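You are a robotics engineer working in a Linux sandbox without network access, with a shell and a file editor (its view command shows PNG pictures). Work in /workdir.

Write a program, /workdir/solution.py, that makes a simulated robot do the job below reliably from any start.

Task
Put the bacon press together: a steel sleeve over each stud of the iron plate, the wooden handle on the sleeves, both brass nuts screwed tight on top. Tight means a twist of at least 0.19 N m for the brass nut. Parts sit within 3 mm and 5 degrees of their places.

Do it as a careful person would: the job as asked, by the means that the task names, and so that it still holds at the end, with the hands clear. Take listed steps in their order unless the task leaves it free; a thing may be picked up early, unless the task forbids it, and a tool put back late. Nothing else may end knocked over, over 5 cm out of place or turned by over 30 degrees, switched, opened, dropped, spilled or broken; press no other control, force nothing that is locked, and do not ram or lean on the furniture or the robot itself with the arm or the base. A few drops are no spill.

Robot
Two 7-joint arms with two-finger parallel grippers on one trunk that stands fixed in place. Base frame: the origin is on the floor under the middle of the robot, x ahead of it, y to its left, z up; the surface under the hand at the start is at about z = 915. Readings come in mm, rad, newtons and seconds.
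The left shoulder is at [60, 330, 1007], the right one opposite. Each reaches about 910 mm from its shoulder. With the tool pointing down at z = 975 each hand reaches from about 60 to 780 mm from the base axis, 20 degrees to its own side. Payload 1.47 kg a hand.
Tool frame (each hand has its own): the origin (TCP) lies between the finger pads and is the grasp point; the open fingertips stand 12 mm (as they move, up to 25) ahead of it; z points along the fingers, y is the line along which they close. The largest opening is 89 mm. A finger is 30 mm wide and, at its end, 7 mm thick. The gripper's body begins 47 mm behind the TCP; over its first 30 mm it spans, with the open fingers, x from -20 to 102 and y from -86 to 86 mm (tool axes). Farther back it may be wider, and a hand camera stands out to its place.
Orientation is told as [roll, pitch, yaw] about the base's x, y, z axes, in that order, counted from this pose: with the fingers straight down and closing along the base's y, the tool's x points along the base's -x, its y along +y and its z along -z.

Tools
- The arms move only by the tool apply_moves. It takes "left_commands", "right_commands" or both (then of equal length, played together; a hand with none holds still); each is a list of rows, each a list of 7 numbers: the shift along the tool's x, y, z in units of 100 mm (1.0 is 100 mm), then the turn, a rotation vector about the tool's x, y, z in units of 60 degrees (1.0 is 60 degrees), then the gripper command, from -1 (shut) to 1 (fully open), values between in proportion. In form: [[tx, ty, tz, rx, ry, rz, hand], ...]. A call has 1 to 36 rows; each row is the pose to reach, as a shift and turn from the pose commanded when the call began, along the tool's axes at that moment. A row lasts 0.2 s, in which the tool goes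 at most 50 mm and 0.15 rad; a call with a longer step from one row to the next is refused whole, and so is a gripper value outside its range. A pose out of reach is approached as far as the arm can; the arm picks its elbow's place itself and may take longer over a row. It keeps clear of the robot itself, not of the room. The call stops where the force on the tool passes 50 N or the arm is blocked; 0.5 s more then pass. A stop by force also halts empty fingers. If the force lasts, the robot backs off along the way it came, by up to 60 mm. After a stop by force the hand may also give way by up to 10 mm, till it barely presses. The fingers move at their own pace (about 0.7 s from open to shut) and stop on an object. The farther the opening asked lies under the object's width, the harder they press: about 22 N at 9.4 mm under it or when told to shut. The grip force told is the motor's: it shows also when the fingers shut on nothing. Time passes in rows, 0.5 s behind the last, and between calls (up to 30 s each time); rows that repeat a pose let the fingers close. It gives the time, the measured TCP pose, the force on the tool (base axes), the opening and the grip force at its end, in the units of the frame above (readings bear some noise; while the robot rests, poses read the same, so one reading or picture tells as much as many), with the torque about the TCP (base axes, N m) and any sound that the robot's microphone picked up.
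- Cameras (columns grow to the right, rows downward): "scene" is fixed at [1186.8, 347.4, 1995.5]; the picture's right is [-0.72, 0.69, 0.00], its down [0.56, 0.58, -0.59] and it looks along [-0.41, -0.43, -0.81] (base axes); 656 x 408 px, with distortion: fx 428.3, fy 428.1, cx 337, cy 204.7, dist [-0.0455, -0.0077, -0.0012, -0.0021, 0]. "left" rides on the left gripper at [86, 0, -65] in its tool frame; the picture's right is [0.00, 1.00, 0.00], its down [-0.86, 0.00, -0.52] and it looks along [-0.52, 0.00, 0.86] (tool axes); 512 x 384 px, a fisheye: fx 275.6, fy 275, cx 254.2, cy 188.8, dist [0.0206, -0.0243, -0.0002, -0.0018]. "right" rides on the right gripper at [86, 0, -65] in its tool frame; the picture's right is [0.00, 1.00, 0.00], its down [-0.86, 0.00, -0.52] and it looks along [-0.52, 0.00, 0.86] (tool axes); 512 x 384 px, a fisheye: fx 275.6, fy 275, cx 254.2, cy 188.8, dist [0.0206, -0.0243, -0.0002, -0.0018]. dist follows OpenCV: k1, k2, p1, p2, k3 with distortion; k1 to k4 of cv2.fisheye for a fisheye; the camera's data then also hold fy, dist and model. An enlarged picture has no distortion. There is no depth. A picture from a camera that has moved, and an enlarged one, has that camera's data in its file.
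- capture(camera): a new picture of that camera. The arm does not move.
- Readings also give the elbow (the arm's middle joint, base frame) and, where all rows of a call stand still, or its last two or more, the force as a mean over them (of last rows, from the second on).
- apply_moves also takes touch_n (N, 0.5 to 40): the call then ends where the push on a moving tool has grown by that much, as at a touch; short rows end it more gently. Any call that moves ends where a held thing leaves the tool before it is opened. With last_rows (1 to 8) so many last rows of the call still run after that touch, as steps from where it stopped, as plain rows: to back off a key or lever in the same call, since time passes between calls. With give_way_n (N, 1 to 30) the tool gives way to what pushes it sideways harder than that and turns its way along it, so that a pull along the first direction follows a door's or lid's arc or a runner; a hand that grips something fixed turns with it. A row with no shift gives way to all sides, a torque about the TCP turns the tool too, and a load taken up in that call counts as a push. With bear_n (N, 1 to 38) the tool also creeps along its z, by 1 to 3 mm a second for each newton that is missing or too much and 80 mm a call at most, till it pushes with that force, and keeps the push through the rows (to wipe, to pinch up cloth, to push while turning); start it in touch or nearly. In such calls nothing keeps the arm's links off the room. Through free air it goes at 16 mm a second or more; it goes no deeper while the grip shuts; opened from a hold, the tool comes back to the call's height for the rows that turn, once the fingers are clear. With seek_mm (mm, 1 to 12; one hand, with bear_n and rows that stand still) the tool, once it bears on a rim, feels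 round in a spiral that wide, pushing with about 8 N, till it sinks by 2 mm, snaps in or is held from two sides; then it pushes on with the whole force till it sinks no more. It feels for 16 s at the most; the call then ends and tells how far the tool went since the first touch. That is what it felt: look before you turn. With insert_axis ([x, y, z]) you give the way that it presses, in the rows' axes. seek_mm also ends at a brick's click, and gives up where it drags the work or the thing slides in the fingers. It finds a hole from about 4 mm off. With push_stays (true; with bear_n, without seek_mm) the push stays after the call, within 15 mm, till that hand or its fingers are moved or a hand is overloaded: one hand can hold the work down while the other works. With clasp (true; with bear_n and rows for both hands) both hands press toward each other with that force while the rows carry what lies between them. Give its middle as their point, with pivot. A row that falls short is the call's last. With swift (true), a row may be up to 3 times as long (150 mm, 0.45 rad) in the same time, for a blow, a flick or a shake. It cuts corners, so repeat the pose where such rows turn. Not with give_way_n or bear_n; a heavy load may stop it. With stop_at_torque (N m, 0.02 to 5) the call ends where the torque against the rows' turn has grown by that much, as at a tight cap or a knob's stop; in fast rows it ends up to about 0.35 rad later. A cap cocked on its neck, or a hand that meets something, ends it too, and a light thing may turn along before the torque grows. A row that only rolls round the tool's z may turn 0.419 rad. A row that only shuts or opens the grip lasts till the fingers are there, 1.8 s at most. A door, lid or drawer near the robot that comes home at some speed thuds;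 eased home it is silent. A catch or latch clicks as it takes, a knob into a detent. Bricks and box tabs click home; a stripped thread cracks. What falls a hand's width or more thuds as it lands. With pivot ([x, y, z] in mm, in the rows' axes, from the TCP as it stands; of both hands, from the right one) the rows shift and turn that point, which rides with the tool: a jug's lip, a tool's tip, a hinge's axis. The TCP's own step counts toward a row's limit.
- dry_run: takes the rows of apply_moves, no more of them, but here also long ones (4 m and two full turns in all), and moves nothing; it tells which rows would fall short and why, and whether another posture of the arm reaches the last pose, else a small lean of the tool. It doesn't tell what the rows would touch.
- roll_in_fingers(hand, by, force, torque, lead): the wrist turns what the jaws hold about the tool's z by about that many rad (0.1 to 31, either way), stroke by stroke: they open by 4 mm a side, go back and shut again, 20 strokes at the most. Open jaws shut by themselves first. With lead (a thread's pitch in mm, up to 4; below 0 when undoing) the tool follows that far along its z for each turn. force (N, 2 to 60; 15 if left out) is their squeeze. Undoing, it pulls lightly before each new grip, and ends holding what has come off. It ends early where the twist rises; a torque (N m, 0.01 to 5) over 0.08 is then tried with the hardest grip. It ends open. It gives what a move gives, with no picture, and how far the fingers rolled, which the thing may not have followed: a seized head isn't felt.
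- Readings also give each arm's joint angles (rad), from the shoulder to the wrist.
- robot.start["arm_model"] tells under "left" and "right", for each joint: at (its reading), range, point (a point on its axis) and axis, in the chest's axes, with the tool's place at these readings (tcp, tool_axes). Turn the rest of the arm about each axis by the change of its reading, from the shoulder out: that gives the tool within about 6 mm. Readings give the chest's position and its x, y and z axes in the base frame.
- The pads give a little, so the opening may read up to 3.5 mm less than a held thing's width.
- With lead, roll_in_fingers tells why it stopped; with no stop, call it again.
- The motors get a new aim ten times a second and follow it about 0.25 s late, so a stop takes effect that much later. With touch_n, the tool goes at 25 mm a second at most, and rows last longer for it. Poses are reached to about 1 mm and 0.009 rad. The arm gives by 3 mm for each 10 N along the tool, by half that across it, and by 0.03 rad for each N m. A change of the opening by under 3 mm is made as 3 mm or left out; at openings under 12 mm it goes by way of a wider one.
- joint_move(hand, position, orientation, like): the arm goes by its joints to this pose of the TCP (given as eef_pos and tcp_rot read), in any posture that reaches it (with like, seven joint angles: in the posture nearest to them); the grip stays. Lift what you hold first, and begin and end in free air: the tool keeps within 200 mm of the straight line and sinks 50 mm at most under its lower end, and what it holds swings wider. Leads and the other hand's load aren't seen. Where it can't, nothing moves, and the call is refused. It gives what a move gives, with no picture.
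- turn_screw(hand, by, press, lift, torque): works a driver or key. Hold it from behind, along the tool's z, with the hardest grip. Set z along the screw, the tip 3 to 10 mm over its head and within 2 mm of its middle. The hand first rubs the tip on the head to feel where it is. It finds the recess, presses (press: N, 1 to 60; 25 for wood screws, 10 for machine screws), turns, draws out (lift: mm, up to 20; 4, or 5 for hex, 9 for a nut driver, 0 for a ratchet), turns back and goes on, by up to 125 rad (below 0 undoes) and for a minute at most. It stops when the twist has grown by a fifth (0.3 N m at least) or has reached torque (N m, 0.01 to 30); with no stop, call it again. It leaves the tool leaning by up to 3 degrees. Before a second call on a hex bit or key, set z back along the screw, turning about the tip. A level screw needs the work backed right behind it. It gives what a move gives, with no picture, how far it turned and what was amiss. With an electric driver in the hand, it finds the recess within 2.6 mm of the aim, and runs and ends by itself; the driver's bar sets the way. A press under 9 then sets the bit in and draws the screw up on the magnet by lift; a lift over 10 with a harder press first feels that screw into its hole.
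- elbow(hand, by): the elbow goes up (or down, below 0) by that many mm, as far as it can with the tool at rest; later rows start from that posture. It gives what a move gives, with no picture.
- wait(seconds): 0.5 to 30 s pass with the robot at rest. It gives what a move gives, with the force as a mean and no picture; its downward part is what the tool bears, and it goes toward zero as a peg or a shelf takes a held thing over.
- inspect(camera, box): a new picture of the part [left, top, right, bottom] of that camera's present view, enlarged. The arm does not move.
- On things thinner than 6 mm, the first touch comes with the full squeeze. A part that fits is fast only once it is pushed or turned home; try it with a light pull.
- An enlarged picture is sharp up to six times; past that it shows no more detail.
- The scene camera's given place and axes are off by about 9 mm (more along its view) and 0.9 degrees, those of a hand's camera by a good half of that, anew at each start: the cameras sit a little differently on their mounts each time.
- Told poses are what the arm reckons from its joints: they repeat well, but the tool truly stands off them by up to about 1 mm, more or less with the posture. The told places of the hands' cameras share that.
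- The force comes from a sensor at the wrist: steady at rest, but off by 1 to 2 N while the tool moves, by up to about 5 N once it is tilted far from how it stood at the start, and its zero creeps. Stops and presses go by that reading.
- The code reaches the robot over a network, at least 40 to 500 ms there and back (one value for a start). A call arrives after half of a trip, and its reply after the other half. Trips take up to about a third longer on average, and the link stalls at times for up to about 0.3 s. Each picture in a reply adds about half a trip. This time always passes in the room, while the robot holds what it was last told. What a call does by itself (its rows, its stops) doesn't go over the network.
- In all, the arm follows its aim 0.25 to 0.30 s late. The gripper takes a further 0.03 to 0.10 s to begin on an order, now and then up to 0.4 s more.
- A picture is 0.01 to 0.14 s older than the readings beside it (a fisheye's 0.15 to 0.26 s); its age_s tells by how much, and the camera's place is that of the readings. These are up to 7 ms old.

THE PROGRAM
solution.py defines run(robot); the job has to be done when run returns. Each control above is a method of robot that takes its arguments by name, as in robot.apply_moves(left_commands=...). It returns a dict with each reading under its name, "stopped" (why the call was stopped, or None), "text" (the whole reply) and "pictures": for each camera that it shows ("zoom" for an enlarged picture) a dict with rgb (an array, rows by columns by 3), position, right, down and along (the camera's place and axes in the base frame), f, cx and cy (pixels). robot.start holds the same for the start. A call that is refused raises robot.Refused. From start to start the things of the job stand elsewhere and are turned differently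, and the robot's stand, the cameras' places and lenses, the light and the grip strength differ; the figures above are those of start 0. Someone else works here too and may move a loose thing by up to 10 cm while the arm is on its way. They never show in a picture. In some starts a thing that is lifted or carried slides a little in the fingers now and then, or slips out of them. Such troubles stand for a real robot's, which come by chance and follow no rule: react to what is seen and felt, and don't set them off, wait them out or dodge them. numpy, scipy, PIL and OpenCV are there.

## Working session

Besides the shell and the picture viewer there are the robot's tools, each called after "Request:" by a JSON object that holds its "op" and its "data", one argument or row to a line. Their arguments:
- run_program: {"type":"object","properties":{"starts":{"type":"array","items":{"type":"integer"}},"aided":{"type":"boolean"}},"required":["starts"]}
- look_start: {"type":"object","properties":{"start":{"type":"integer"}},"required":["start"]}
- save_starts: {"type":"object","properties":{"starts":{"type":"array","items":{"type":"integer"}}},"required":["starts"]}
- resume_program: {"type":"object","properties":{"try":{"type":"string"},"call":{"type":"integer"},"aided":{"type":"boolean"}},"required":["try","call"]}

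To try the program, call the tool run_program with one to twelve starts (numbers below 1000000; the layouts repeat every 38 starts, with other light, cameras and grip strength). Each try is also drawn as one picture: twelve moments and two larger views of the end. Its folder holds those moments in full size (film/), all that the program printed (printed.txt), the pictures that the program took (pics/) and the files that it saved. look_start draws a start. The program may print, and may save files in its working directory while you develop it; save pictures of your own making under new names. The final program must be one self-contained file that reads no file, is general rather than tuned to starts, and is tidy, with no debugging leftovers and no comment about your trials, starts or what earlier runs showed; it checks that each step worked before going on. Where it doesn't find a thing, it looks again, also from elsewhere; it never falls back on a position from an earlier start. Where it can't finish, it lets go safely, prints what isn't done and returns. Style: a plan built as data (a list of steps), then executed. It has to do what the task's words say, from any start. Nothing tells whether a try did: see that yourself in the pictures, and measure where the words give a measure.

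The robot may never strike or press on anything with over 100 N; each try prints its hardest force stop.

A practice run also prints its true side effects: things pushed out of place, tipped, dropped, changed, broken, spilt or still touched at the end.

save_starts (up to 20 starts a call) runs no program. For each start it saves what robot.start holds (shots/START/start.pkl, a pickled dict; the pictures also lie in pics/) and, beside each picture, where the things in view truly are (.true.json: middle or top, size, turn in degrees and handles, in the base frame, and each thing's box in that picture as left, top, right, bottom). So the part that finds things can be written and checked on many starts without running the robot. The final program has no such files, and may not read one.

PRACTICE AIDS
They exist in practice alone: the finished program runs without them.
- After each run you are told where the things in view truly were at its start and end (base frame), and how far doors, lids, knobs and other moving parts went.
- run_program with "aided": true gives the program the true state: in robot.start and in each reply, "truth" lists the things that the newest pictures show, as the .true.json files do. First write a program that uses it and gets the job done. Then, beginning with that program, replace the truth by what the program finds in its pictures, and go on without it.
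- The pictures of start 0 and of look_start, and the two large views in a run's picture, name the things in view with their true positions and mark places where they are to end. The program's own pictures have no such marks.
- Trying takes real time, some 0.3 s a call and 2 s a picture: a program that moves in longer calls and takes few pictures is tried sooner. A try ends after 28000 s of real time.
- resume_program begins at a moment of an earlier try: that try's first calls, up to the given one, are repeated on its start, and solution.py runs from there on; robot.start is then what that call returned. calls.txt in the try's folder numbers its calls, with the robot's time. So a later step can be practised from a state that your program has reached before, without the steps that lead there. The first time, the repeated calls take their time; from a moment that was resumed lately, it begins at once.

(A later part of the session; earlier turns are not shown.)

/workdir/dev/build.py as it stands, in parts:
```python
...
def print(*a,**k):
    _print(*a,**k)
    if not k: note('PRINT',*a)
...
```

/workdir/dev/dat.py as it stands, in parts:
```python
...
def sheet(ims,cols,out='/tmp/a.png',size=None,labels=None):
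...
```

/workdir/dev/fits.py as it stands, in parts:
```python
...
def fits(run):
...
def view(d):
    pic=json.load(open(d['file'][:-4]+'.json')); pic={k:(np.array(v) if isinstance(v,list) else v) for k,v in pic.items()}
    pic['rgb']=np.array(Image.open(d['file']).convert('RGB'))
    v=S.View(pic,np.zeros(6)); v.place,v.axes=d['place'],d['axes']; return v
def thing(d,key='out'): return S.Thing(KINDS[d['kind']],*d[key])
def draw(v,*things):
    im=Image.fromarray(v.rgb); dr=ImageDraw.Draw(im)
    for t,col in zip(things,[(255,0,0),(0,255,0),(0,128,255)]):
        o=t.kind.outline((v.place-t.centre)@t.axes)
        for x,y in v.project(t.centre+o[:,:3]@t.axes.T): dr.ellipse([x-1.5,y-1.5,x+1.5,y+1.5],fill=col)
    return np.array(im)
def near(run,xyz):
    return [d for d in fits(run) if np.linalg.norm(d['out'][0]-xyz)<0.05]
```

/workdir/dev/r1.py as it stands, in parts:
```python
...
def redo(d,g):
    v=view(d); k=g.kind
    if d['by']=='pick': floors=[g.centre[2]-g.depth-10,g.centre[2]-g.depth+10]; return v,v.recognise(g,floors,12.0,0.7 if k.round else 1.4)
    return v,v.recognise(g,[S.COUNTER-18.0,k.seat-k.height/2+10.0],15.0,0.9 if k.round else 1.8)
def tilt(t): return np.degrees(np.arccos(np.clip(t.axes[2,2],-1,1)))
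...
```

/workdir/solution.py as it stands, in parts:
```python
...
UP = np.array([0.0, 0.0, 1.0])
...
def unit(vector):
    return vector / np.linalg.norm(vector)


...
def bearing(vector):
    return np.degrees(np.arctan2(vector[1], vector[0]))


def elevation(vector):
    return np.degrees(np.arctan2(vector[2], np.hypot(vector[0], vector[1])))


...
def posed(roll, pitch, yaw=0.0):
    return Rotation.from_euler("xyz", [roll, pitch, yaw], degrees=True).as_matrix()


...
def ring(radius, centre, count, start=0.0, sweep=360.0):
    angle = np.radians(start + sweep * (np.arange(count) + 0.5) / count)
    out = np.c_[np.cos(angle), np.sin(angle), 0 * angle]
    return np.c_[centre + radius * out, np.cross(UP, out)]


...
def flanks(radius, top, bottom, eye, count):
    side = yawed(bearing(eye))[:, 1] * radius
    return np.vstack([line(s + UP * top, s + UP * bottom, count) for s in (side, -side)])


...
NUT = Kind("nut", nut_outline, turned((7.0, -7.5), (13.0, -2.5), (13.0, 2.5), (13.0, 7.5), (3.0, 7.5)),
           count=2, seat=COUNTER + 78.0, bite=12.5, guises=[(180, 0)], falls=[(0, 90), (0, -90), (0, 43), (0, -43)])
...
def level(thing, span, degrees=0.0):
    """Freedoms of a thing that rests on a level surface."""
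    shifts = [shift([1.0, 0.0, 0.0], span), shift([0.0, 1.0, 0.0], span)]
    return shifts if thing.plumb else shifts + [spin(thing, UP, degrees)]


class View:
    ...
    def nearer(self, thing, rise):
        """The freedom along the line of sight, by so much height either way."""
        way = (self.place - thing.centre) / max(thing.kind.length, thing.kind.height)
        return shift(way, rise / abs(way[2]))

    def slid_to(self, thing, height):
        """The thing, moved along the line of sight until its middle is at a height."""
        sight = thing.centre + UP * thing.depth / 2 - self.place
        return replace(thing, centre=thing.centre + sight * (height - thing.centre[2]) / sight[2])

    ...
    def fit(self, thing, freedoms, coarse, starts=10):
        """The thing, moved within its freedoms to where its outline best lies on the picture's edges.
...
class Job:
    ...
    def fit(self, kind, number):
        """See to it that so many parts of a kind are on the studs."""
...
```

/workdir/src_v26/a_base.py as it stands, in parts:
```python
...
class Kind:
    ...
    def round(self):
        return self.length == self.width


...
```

```bash
cd /workdir; sed -n '/ 918 == right the nut/,/1069 ==/p' runs/027_start19/log.txt | grep -v " mv \|ready" | cut -c1-250; echo; sed -n '/ 645 == nut over/,/1120 SABO/p' runs/027_start24/log.txt | grep -v " mv \|ready" | cut -c1-250
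```

```text
 918 == right the nut
 937   plate [ 542.88 -152.55  919.  ] 2.28 1.93
 943   found handle [437.24  39.83 922.  ] 1.91 1.38 [  0   0 119] ('TRUE', array([-0.76, -2.17, -2.  ]), 0, -61.0)
 954   found nut [338.87  27.36 919.49] 1.09 0.37 [0 0 0] ('TRUE', array([-0.13, -1.64, -2.51]), 180, 46.0)
 957   specks [(array([582.,   5.]), 1.33, 1.05, True), (array([580., -79.]), 0.6, -0.09, False), (array([582.,   5.]), 1.33, 1.04, True), (array([374., 206.]), 0.73, 0.04, False)]
 969   found sleeve [576.63   9.88 940.42] 1.66 1.04 [0 0 0] ('TRUE', array([-8.37,  2.88,  7.42]), 0, -63.0)
 974   found sleeve [581.29 -76.16 935.02] 0.84 0.08 [  0 -67  56] ('TRUE', array([ -3.71, -83.16,   2.02]), 0, -63.0)
1001   found nut [ 543.08 -282.97  916.51] 2.06 1.48 [0 0 0] ('TRUE', array([ 4.08,  0.03, -5.49]), 0, -171.0)
1004   specks [(array([501., -81.]), 0.63, 0.08, False), (array([411., 206.]), 0.58, 0.06, False), (array([ 520., -149.]), 0.56, -0.01, False), (array([372., 208.]), 0.71, 0.2, False), (array([418., 208.]), 0.58, -0.09, False), (array([ 566., -217.])
1014   found sleeve [ 539.05 -213.32  968.37] 1.46 0.47 [ 4 88 90] ('TRUE', array([ -45.95, -220.32,   35.37]), 0, -63.0)
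1022   found sleeve [501.93 -84.58 941.93] 1.05 0.07 [ 0 67 83] ('TRUE', array([-83.07, -91.58,   8.93]), 0, -63.0)
1031   found sleeve [ 504.17 -137.36  932.68] 0.39 0.03 [  0 -67 161] ('TRUE', array([ -80.83, -144.36,   -0.32]), 0, -63.0)
1063   specks [(array([589., 144.]), 0.99, 0.55, True), (array([586., 205.]), 0.65, -0.03, False), (array([507., 206.]), 0.86, 0.18, False), (array([508., 206.]), 0.79, 0.03, False), (array([513., -73.]), 0.85, 0.05, False)]
1069   found sleeve [591.62 144.68 931.44] 1.87 1.23 [0 0 0] ('TRUE', array([-0.38, -2.32, -1.56]), 0, 135.0)
1069 survey [('plate', array([ 542.88, -152.55,  919.  ]), 2.28, True), ('handle', array([436.39,  40.75, 924.  ]), 1.91, True), ('nut', array([338.49,  28.84, 922.5 ]), 1.09, True), ('sleeve', array([583.38,   5.5 , 933.  ]), 1.66, True), ('nut', ar
1069 == handle on side

 645 == nut over
 668   found handle [558.96 130.78 921.04] 1.9 1.52 [  0   0 105] ('TRUE', array([ 0.96, -2.22, -2.96]), 0, -75.0)
 679   found nut [353.58  63.53 979.25] 0.33 0.08 [-23  90   0] ('TRUE', array([-73.42,  64.53,  51.25]), 90, 90.0)
 695   found nut [360.78  94.19 943.94] 0.21 -0.08 [0 0 0] ('TRUE', array([-66.22,  95.19,  15.94]), 90, 90.0)
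 710   found nut [433.49 -11.58 911.21] 1.63 0.81 [-178   90    0] ('TRUE', array([  6.49, -10.58, -16.79]), 90, 90.0)
 723   found nut [372.8  -30.66 908.92] 0.43 0.11 [ 17 -90   0] ('TRUE', array([-54.2 , -29.66, -19.08]), 90, 90.0)
 726   specks [(array([428., -89.]), 1.06, 0.74, True), (array([428., -89.]), 1.06, 0.74, True), (array([667.,  64.]), 1.18, 0.93, True)]
 740   found sleeve [670.35  63.3  931.28] 1.55 0.79 [0 0 0] ('TRUE', array([-0.65, -1.7 , -1.72]), 0, 166.0)
 746   found sleeve [426.51 -82.42 939.5 ] 1.7 1.06 [0 0 0] ('TRUE', array([-2.49,  6.58,  6.5 ]), 0, 12.0)
 766   plate [614.21 -79.76 919.  ] 0.23 -0.1
 776   found nut [ 348.23 -212.41 1017.11] 1.1 0.08 [ 3 76  3] ('TRUE', array([ -78.77, -211.41,   89.11]), 90, 90.0)
 792   found nut [ 348.46 -174.95 1005.88] 0.46 0.02 [-2 90  0] ('TRUE', array([ -78.54, -173.95,   77.88]), 90, 90.0)
 810   found nut [ 361.77 -118.85  938.18] 0.25 -0.03 [0 0 0] ('TRUE', array([ -65.23, -117.85,   10.18]), 90, 90.0)
 844   plate [ 645.68 -105.61  919.  ] 2.31 1.97
 872   found nut [ 687.3  -235.57  920.84] 2.31 1.75 [0 0 0] ('TRUE', array([ 0.3 ,  0.43, -1.16]), 0, -45.0)
 872 survey [('plate', array([ 645.68, -105.61,  919.  ]), 2.31, True), ('handle', array([556.67, 131.31, 924.  ]), 1.9, True), ('nut', array([426.9 ,  -1.76, 928.  ]), 1.63, False), ('sleeve', array([668.37,  63.97, 933.  ]), 1.55, True), ('sleeve',
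 903   found handle [558.83 131.15 921.06] 1.84 1.41 [  0   0 105] ('TRUE', array([ 0.83, -1.85, -2.94]), 0, -75.0)
 914   found nut [352.89  85.47 904.92] 0.31 0.07 [ 24 -90   0] ('TRUE', array([-74.11,  86.47, -23.08]), 90, 90.0)
 931   found nut [432.33  -9.43 913.9 ] 1.67 0.84 [-178   90    0] ('TRUE', array([  5.33,  -8.43, -14.1 ]), 90, 90.0)
 949   found nut [355.95  57.56 970.61] 0.36 0.07 [-19  90   0] ('TRUE', array([-71.05,  58.56,  42.61]), 90, 90.0)
 968   found nut [372.75 -29.87 895.81] 0.45 0.21 [ 19 -90   0] ('TRUE', array([-54.25, -28.87, -32.19]), 90, 90.0)
 971   specks [(array([428., -88.]), 1.07, 0.78, True), (array([428., -88.]), 1.07, 0.78, True), (array([665.,  64.]), 1.1, 0.78, True), (array([442., 257.]), 0.63, 0.05, False)]
 986   found sleeve [426.01 -81.15 940.29] 1.67 1.02 [0 0 0] ('TRUE', array([-2.99,  7.85,  7.29]), 0, 12.0)
 988   found sleeve [670.14  63.92 931.41] 1.57 0.84 [0 0 0] ('TRUE', array([-0.86, -1.08, -1.59]), 0, 166.0)
1015   plate [612.63 -79.35 919.  ] 0.23 -0.09
1023   found nut [ 348.9  -213.5  1017.14] 1.1 0.1 [ 2 76  2] ('TRUE', array([ -78.1 , -212.5 ,   89.14]), 90, 90.0)
1040   found nut [ 344.77 -204.74 1034.45] 1.12 0.09 [ 1 77  1] ('TRUE', array([ -82.23, -203.74,  106.45]), 90, 90.0)
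1056   found nut [ 371.59 -299.8   921.74] 0.76 0.02 [ 28 -90   0] ('TRUE', array([ -55.41, -298.8 ,   -6.26]), 90, 90.0)
1091   plate [ 644.72 -105.01  919.  ] 2.32 1.99
1120   found nut [ 687.88 -235.73  919.62] 2.31 1.79 [0 0 0] ('TRUE', array([ 0.88,  0.27, -2.38]), 0, -45.0)
1120 survey [('plate', array([ 644.72, -105.01,  919.  ]), 2.32, True), ('handle', array([556.57, 131.68, 924.  ]), 1.84, True), ('nut', array([426.82,  -1.18, 928.  ]), 1.67, False), ('sleeve', array([428.97, -87.47, 933.  ]), 1.67, True), ('sleeve'
1120 SABOTAGE nut 78.0 0.0 cost 3.23 [490.     0.   925.04]
```

```bash
cd /workdir; python dev/build.py; cat > dev/r5.py <<'EOF'
import sys; sys.path.insert(0,'/workdir/dev')
from r1 import *
ims=[];lab=[]
for run,xyz in [('027_start19',[338.87,27.36,919.49]),('027_start19',[539.05,-213.32,968.37]),('027_start24',[427.84,-2.51,926.53]),('027_start24',[490.51,-0.13,922.38]),('027_start13',[400.78,30.23,927.94])]:
    d=near(run,xyz)[0]; v=view(d); ims.append(draw(v,thing(d))); lab.append('%.2f %.2f'%d['out'][2:])
    if xyz[0]==338.87:
        D=[e for e in fits(run) if e['n']==d['n']]
        for e in D[:2]: print(e['out'][0],e['out'][2:])
        ims.append(draw(v,thing(D[1]))); lab.append('%.2f %.2f'%D[1]['out'][2:])
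sheet(ims,3,size=500,labels=lab)
EOF
python dev/r5.py
```

```text
[338.9  27.4 919.5] (1.0942369593769274, 0.3654388403738154)
[339.4  25.4 916.5] (1.2196343113210049, 0.4174689539671423)
```

View /tmp/a.png

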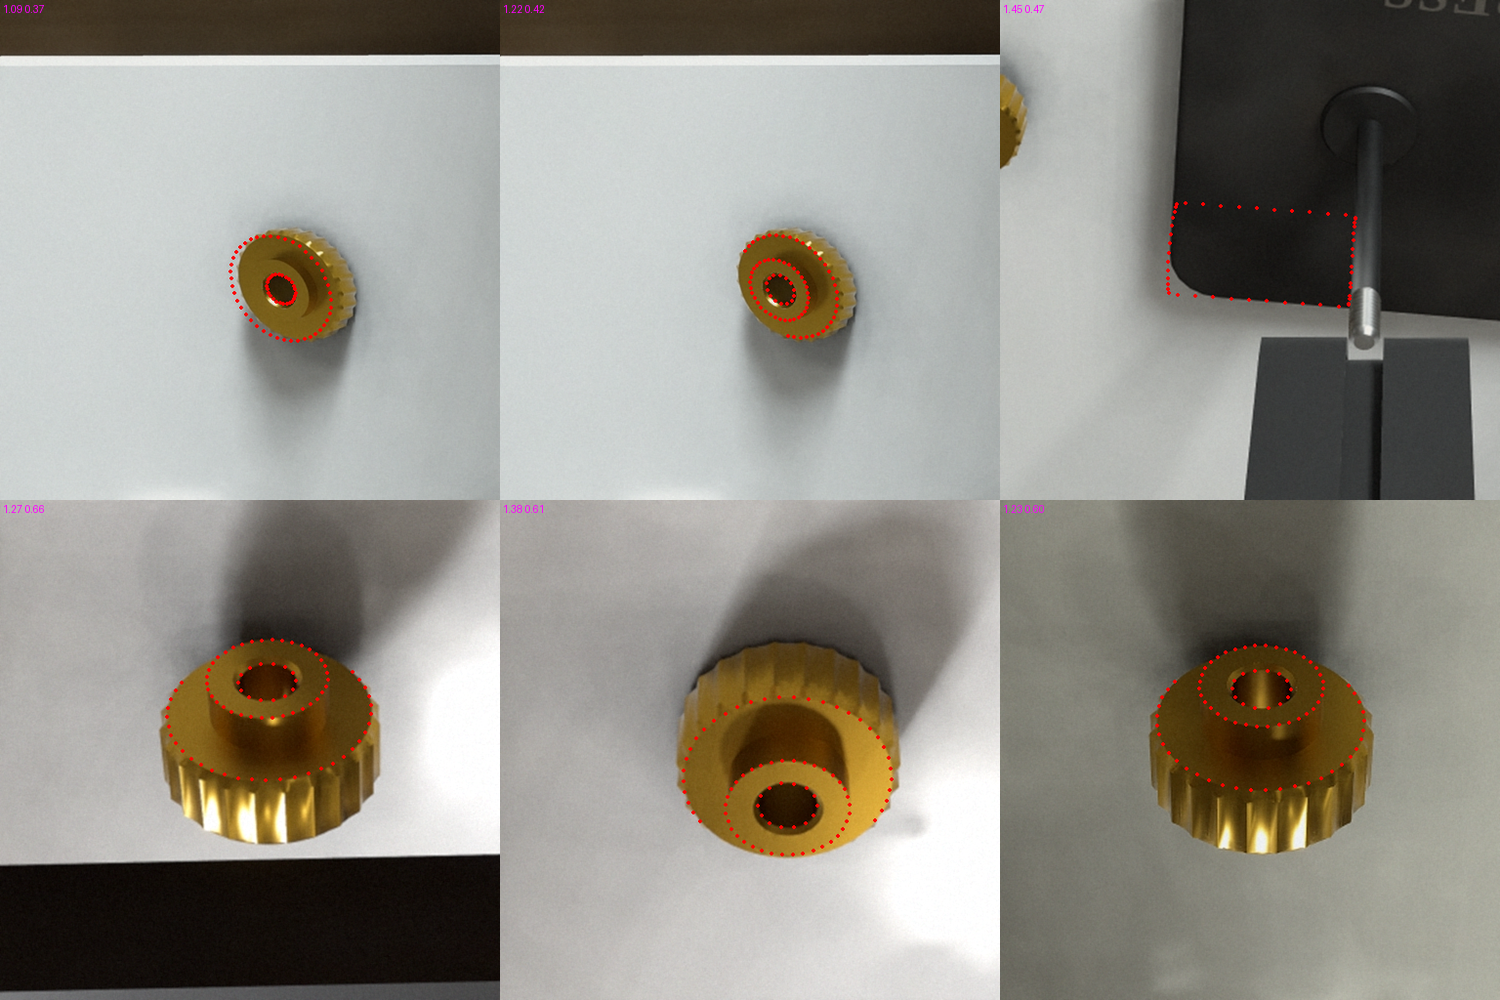

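```bash
cd /workdir; cat > dev/r6.py <<'EOF'
import sys; sys.path.insert(0,'/workdir/dev')
from r1 import *
from solution import *
C=[]
for run in ['026_start22','027_start13','027_start14','027_start19','027_start24']:
    D=fits(run)
    for n in sorted({d['n'] for d in D if d['kind']=='nut' and d['by'] in('resting',)}|({110,128,130,134,149,155,157,159,169,171,183} if run[2]=='6' else set())):
        E=[d for d in D if d['n']==n]
        if run[2]=='6':
            d=E[0]; v,f=redo(d,thing(d,'guess'))
        else:
            d=max(E,key=lambda d:d['out'][3]+0.3*d['out'][2]); f=thing(d); v=view(d)
        T=[t for t in d['truth'] if 'nut' in t['name'] and np.linalg.norm(np.cross(np.array(t['centre'])-v.place,unit(f.centre-v.place)))<6 and t['tilt']>5]
        if T: C.append((run,n,v,f))
print(len(C))
old=NUT.outline
def variant(sil,hubf,base,hole,r=12.5):
    def o(eye):
        rise,near=elevation(eye),bearing(eye)
        if rise>=-25: return old(eye)
        P=[ring(11.93,UP*-2.5,32,near-125.,250.),ring(7.,UP*-7.5,30),ring(3.32,UP*-6.9,14)]
        if hole: P.append(ring(4.11,UP*-7.5,14))
        if sil and rise>-75: P+= [ring(r,UP*6.7,sil,near-70.,140.)]
        if hubf and rise>-65: P+=[flanks(12.8,6.,-1.,eye,hubf)]
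        return np.vstack(P)
    return o
for args in [(0,0,0,0),(20,0,0,0),(20,0,0,0,12.9),(20,5,0,0),(20,5,0,1),(0,5,0,1)]:
    NUT.outline=variant(*args); R=[]
    for run,n,v,f in C:
        if elevation((v.place-f.centre)@f.axes)>=-25: continue
        g=v.fit(f,level(f,1.0,2.0)+[v.nearer(f,3.0)],0.4); R.append((g.score,g.support))
    R=np.array(R); print(args,len(R),R.mean(0).round(2).tolist(),np.sort(R[:,1]).round(2).tolist()[:8])
print([(round(elevation((v.place-f.centre)@f.axes)),round(f.support,2)) for run,n,v,f in C])
EOF
python dev/r6.py
```

```text
42
(0, 0, 0, 0) 24 [1.47, 0.78] [0.49, 0.49, 0.49, 0.53, 0.53, 0.54, 0.6, 0.61]
(20, 0, 0, 0) 24 [1.33, 0.62] [0.27, 0.32, 0.38, 0.38, 0.38, 0.42, 0.54, 0.54]
(20, 0, 0, 0, 12.9) 24 [1.38, 0.71] [0.38, 0.41, 0.48, 0.49, 0.5, 0.51, 0.53, 0.59]
(20, 5, 0, 0) 24 [1.35, 0.66] [0.27, 0.32, 0.38, 0.39, 0.44, 0.46, 0.57, 0.58]
(20, 5, 0, 1) 24 [1.37, 0.66] [0.32, 0.33, 0.38, 0.4, 0.43, 0.48, 0.57, 0.58]
(0, 5, 0, 1) 24 [1.48, 0.78] [0.41, 0.48, 0.51, 0.55, 0.55, 0.57, 0.64, 0.64]
[(-53, 0.6), (-38, 1.3), (-58, 0.49), (-60, 0.57), (-64, 0.83), (-43, 0.5), (-43, 0.47), (-66, 0.47), (-26, 1.76), (-65, 0.42), (-25, 1.06), (25, 1.21), (26, 1.34), (-42, 0.6), (-53, 0.69), (-50, 0.88), (35, 1.29), (35, 1.36), (-42, 0.82), (49, 0.42), (-52, 0.82), (-51, 0.75), (-34, 0.79), (42, 1.52), (-5, 0.9), (-5, 0.91), (-42, 0.99), (53, 0.55), (53, 0.41), (54, 0.6), (-62, 0.46), (51, 0.49), (-57, 0.56), (51, 0.45), (19, 0.81), (19, 0.84), (-41, 0.67), (78, 0.53), (-52, 0.77), (-50, 0.63), (-23, 0.83), (42, 1.34)]
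```

```bash
cd /workdir; cat > dev/r7.py <<'EOF'
import sys; sys.path.insert(0,'/workdir/dev')
from r1 import *
from solution import *
ims=[];lab=[]
for run in ['027_start13','027_start14','027_start19','027_start24']:
    D=fits(run)
    for n in sorted({d['n'] for d in D if d['kind']=='nut' and d['by'] in('resting',)}):
        E=[d for d in D if d['n']==n]
        d=max(E,key=lambda d:d['out'][3]+0.3*d['out'][2]); f=thing(d); v=view(d)
        T=[t for t in d['truth'] if 'nut' in t['name'] and np.linalg.norm(np.cross(np.array(t['centre'])-v.place,unit(f.centre-v.place)))<10 and t['tilt']>5]
        if T and abs(tilt(f)-T[0]['tilt'])>10:
            print(run,n,T[0]['tilt'],[(round(tilt(thing(e))),round(e['out'][2],2),round(e['out'][3],2)) for e in E[:2]],'best',round(tilt(f)),round(f.score,2),round(f.support,2))
            ims+=[draw(v,f)]; lab+=[f'{run} {n}']
sheet(ims,4,size=380,labels=lab)
EOF
python dev/r7.py
```

```text
027_start14 54 180 [(0, 0.99, 0.29), (180, 0.8, 0.09)] best 15 1.18 0.42
027_start19 71 180 [(0, 1.09, 0.37), (180, 1.22, 0.42)] best 13 1.3 0.55
027_start19 83 180 [(0, 1.07, 0.18), (180, 1.15, 0.31)] best 11 1.23 0.41
027_start19 97 180 [(0, 1.09, 0.28), (180, 1.17, 0.37)] best 11 1.27 0.6
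027_start19 123 180 [(0, 1.09, 0.29), (180, 1.2, 0.33)] best 15 1.32 0.49
027_start19 140 180 [(0, 1.05, 0.39), (180, 1.17, 0.38)] best 15 1.36 0.45
027_start24 83 180 [(0, 1.02, 0.03), (180, 1.16, 0.38)] best 50 1.23 0.53
```

View /tmp/a.png

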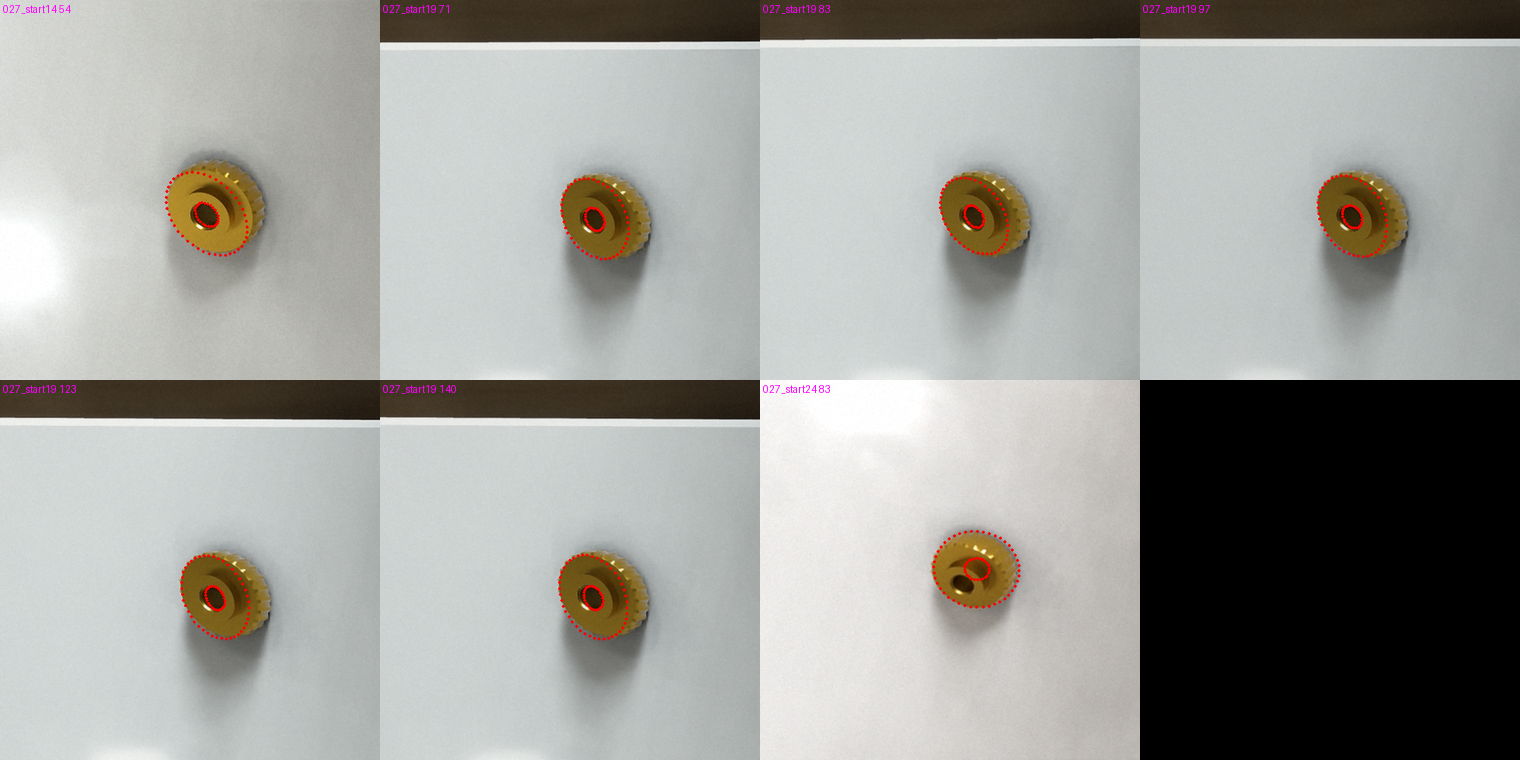

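```bash
cd /workdir; cat > dev/r8.py <<'EOF'
import sys; sys.path.insert(0,'/workdir/dev')
from r1 import *
from solution import *
for run in sys.argv[1:]:
    seen=set()
    for d in fits(run):
        if d['kind']!='nut' or d['by'] not in('fit_as','pick','resting') or d['n'] in seen: continue
        seen.add(d['n']); g=thing(d,'guess'); v=view(d)
        T=[t for t in d['truth'] if 'nut' in t['name'] and np.linalg.norm(np.cross(np.array(t['centre'])-v.place,unit(g.centre-v.place)))<14 and t['tilt'] in(0,180)]
        if not T: continue
        g=v.slid_to(g,T[0]['centre'][2]); R=[]
        for ax in(np.eye(3),posed(180,0)):
            t=replace(g,axes=ax); R.append(v.fit(t,level(t,14.)+[v.nearer(t,20.)],0.9,10))
        print(run,d['n'],T[0]['tilt'],'dist %d'%np.linalg.norm(v.place-g.centre),'up %.2f %.2f inv %.2f %.2f'%(R[0].score,R[0].support,R[1].score,R[1].support),'diff %.2f'%(R[1].support+.3*R[1].score-R[0].support-.3*R[0].score),flush=True)
EOF
python dev/r8.py 026_start22 027_start{13,14} 025_start{3,4,5,7,9} > /tmp/a.txt & python dev/r8.py 027_start{19,24} 025_start{10,11,12,15,17,18} > /tmp/b.txt; wait; cat /tmp/a.txt /tmp/b.txt | awk '$3==180' | sort -k13,13n | head -20; cat /tmp/a.txt /tmp/b.txt | awk '$3==0' | sort -k13,13nr | head -8;  cat /tmp/a.txt /tmp/b.txt | awk '$3==0' | sort -k8,8n | head -8;
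```

```text
027_start19 83 180 dist 374 up 1.04 0.39 inv 1.16 0.31 diff -0.04
027_start19 131 180 dist 392 up 1.48 0.47 inv 1.28 0.50 diff -0.03
027_start19 71 180 dist 373 up 1.10 0.47 inv 1.22 0.42 diff -0.01
027_start19 140 180 dist 373 up 1.06 0.36 inv 1.17 0.37 diff 0.04
027_start19 123 180 dist 372 up 1.09 0.27 inv 1.20 0.33 diff 0.08
027_start19 108 180 dist 373 up 1.07 0.37 inv 1.23 0.44 diff 0.12
027_start19 97 180 dist 372 up 1.09 0.28 inv 1.17 0.37 diff 0.12
027_start14 54 180 dist 368 up 0.99 0.29 inv 1.20 0.37 diff 0.14
026_start22 157 180 dist 412 up 0.97 0.29 inv 1.01 0.44 diff 0.17
026_start22 130 180 dist 404 up 1.10 0.30 inv 1.20 0.48 diff 0.20
026_start22 171 180 dist 277 up 1.10 0.28 inv 1.26 0.42 diff 0.20
026_start22 134 180 dist 366 up 1.34 0.34 inv 1.30 0.56 diff 0.22
026_start22 155 180 dist 404 up 0.97 0.26 inv 1.05 0.50 diff 0.27
027_start13 66 180 dist 209 up 1.79 0.60 inv 1.70 0.90 diff 0.27
027_start14 58 180 dist 430 up 1.57 0.50 inv 1.46 0.82 diff 0.28
026_start22 159 180 dist 276 up 1.08 0.24 inv 1.31 0.47 diff 0.29
026_start22 110 180 dist 421 up 1.31 0.32 inv 1.52 0.60 diff 0.34
027_start24 83 180 dist 434 up 1.01 0.06 inv 1.16 0.38 diff 0.37
027_start24 90 180 dist 431 up 1.42 0.38 inv 1.41 0.77 diff 0.39
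026_start22 149 180 dist 204 up 1.27 0.41 inv 1.45 0.83 diff 0.47
025_start18 18 0 dist 407 up 0.54 0.08 inv 0.46 0.03 diff -0.08
025_start7 17 0 dist 338 up 1.48 0.79 inv 0.89 0.09 diff -0.88
025_start17 17 0 dist 354 up 1.54 0.85 inv 0.81 0.05 diff -1.02
025_start10 31 0 dist 335 up 1.72 0.98 inv 0.81 0.00 diff -1.25
025_start10 14 0 dist 347 up 1.74 1.00 inv 0.85 0.01 diff -1.26
025_start12 69 0 dist 192 up 1.69 0.88 inv 0.52 -0.06 diff -1.29
025_start5 68 0 dist 369 up 1.72 1.08 inv 0.81 0.05 diff -1.31
025_start5 36 0 dist 390 up 1.76 1.07 inv 0.70 0.01 diff -1.38
025_start18 18 0 dist 407 up 0.54 0.08 inv 0.46 0.03 diff -0.08
025_start7 17 0 dist 338 up 1.48 0.79 inv 0.89 0.09 diff -0.88
025_start17 17 0 dist 354 up 1.54 0.85 inv 0.81 0.05 diff -1.02
025_start12 69 0 dist 192 up 1.69 0.88 inv 0.52 -0.06 diff -1.29
025_start10 31 0 dist 335 up 1.72 0.98 inv 0.81 0.00 diff -1.25
025_start10 14 0 dist 347 up 1.74 1.00 inv 0.85 0.01 diff -1.26
027_start13 32 0 dist 428 up 1.72 1.02 inv 0.57 -0.15 diff -1.51
025_start5 36 0 dist 390 up 1.76 1.07 inv 0.70 0.01 diff -1.38
```

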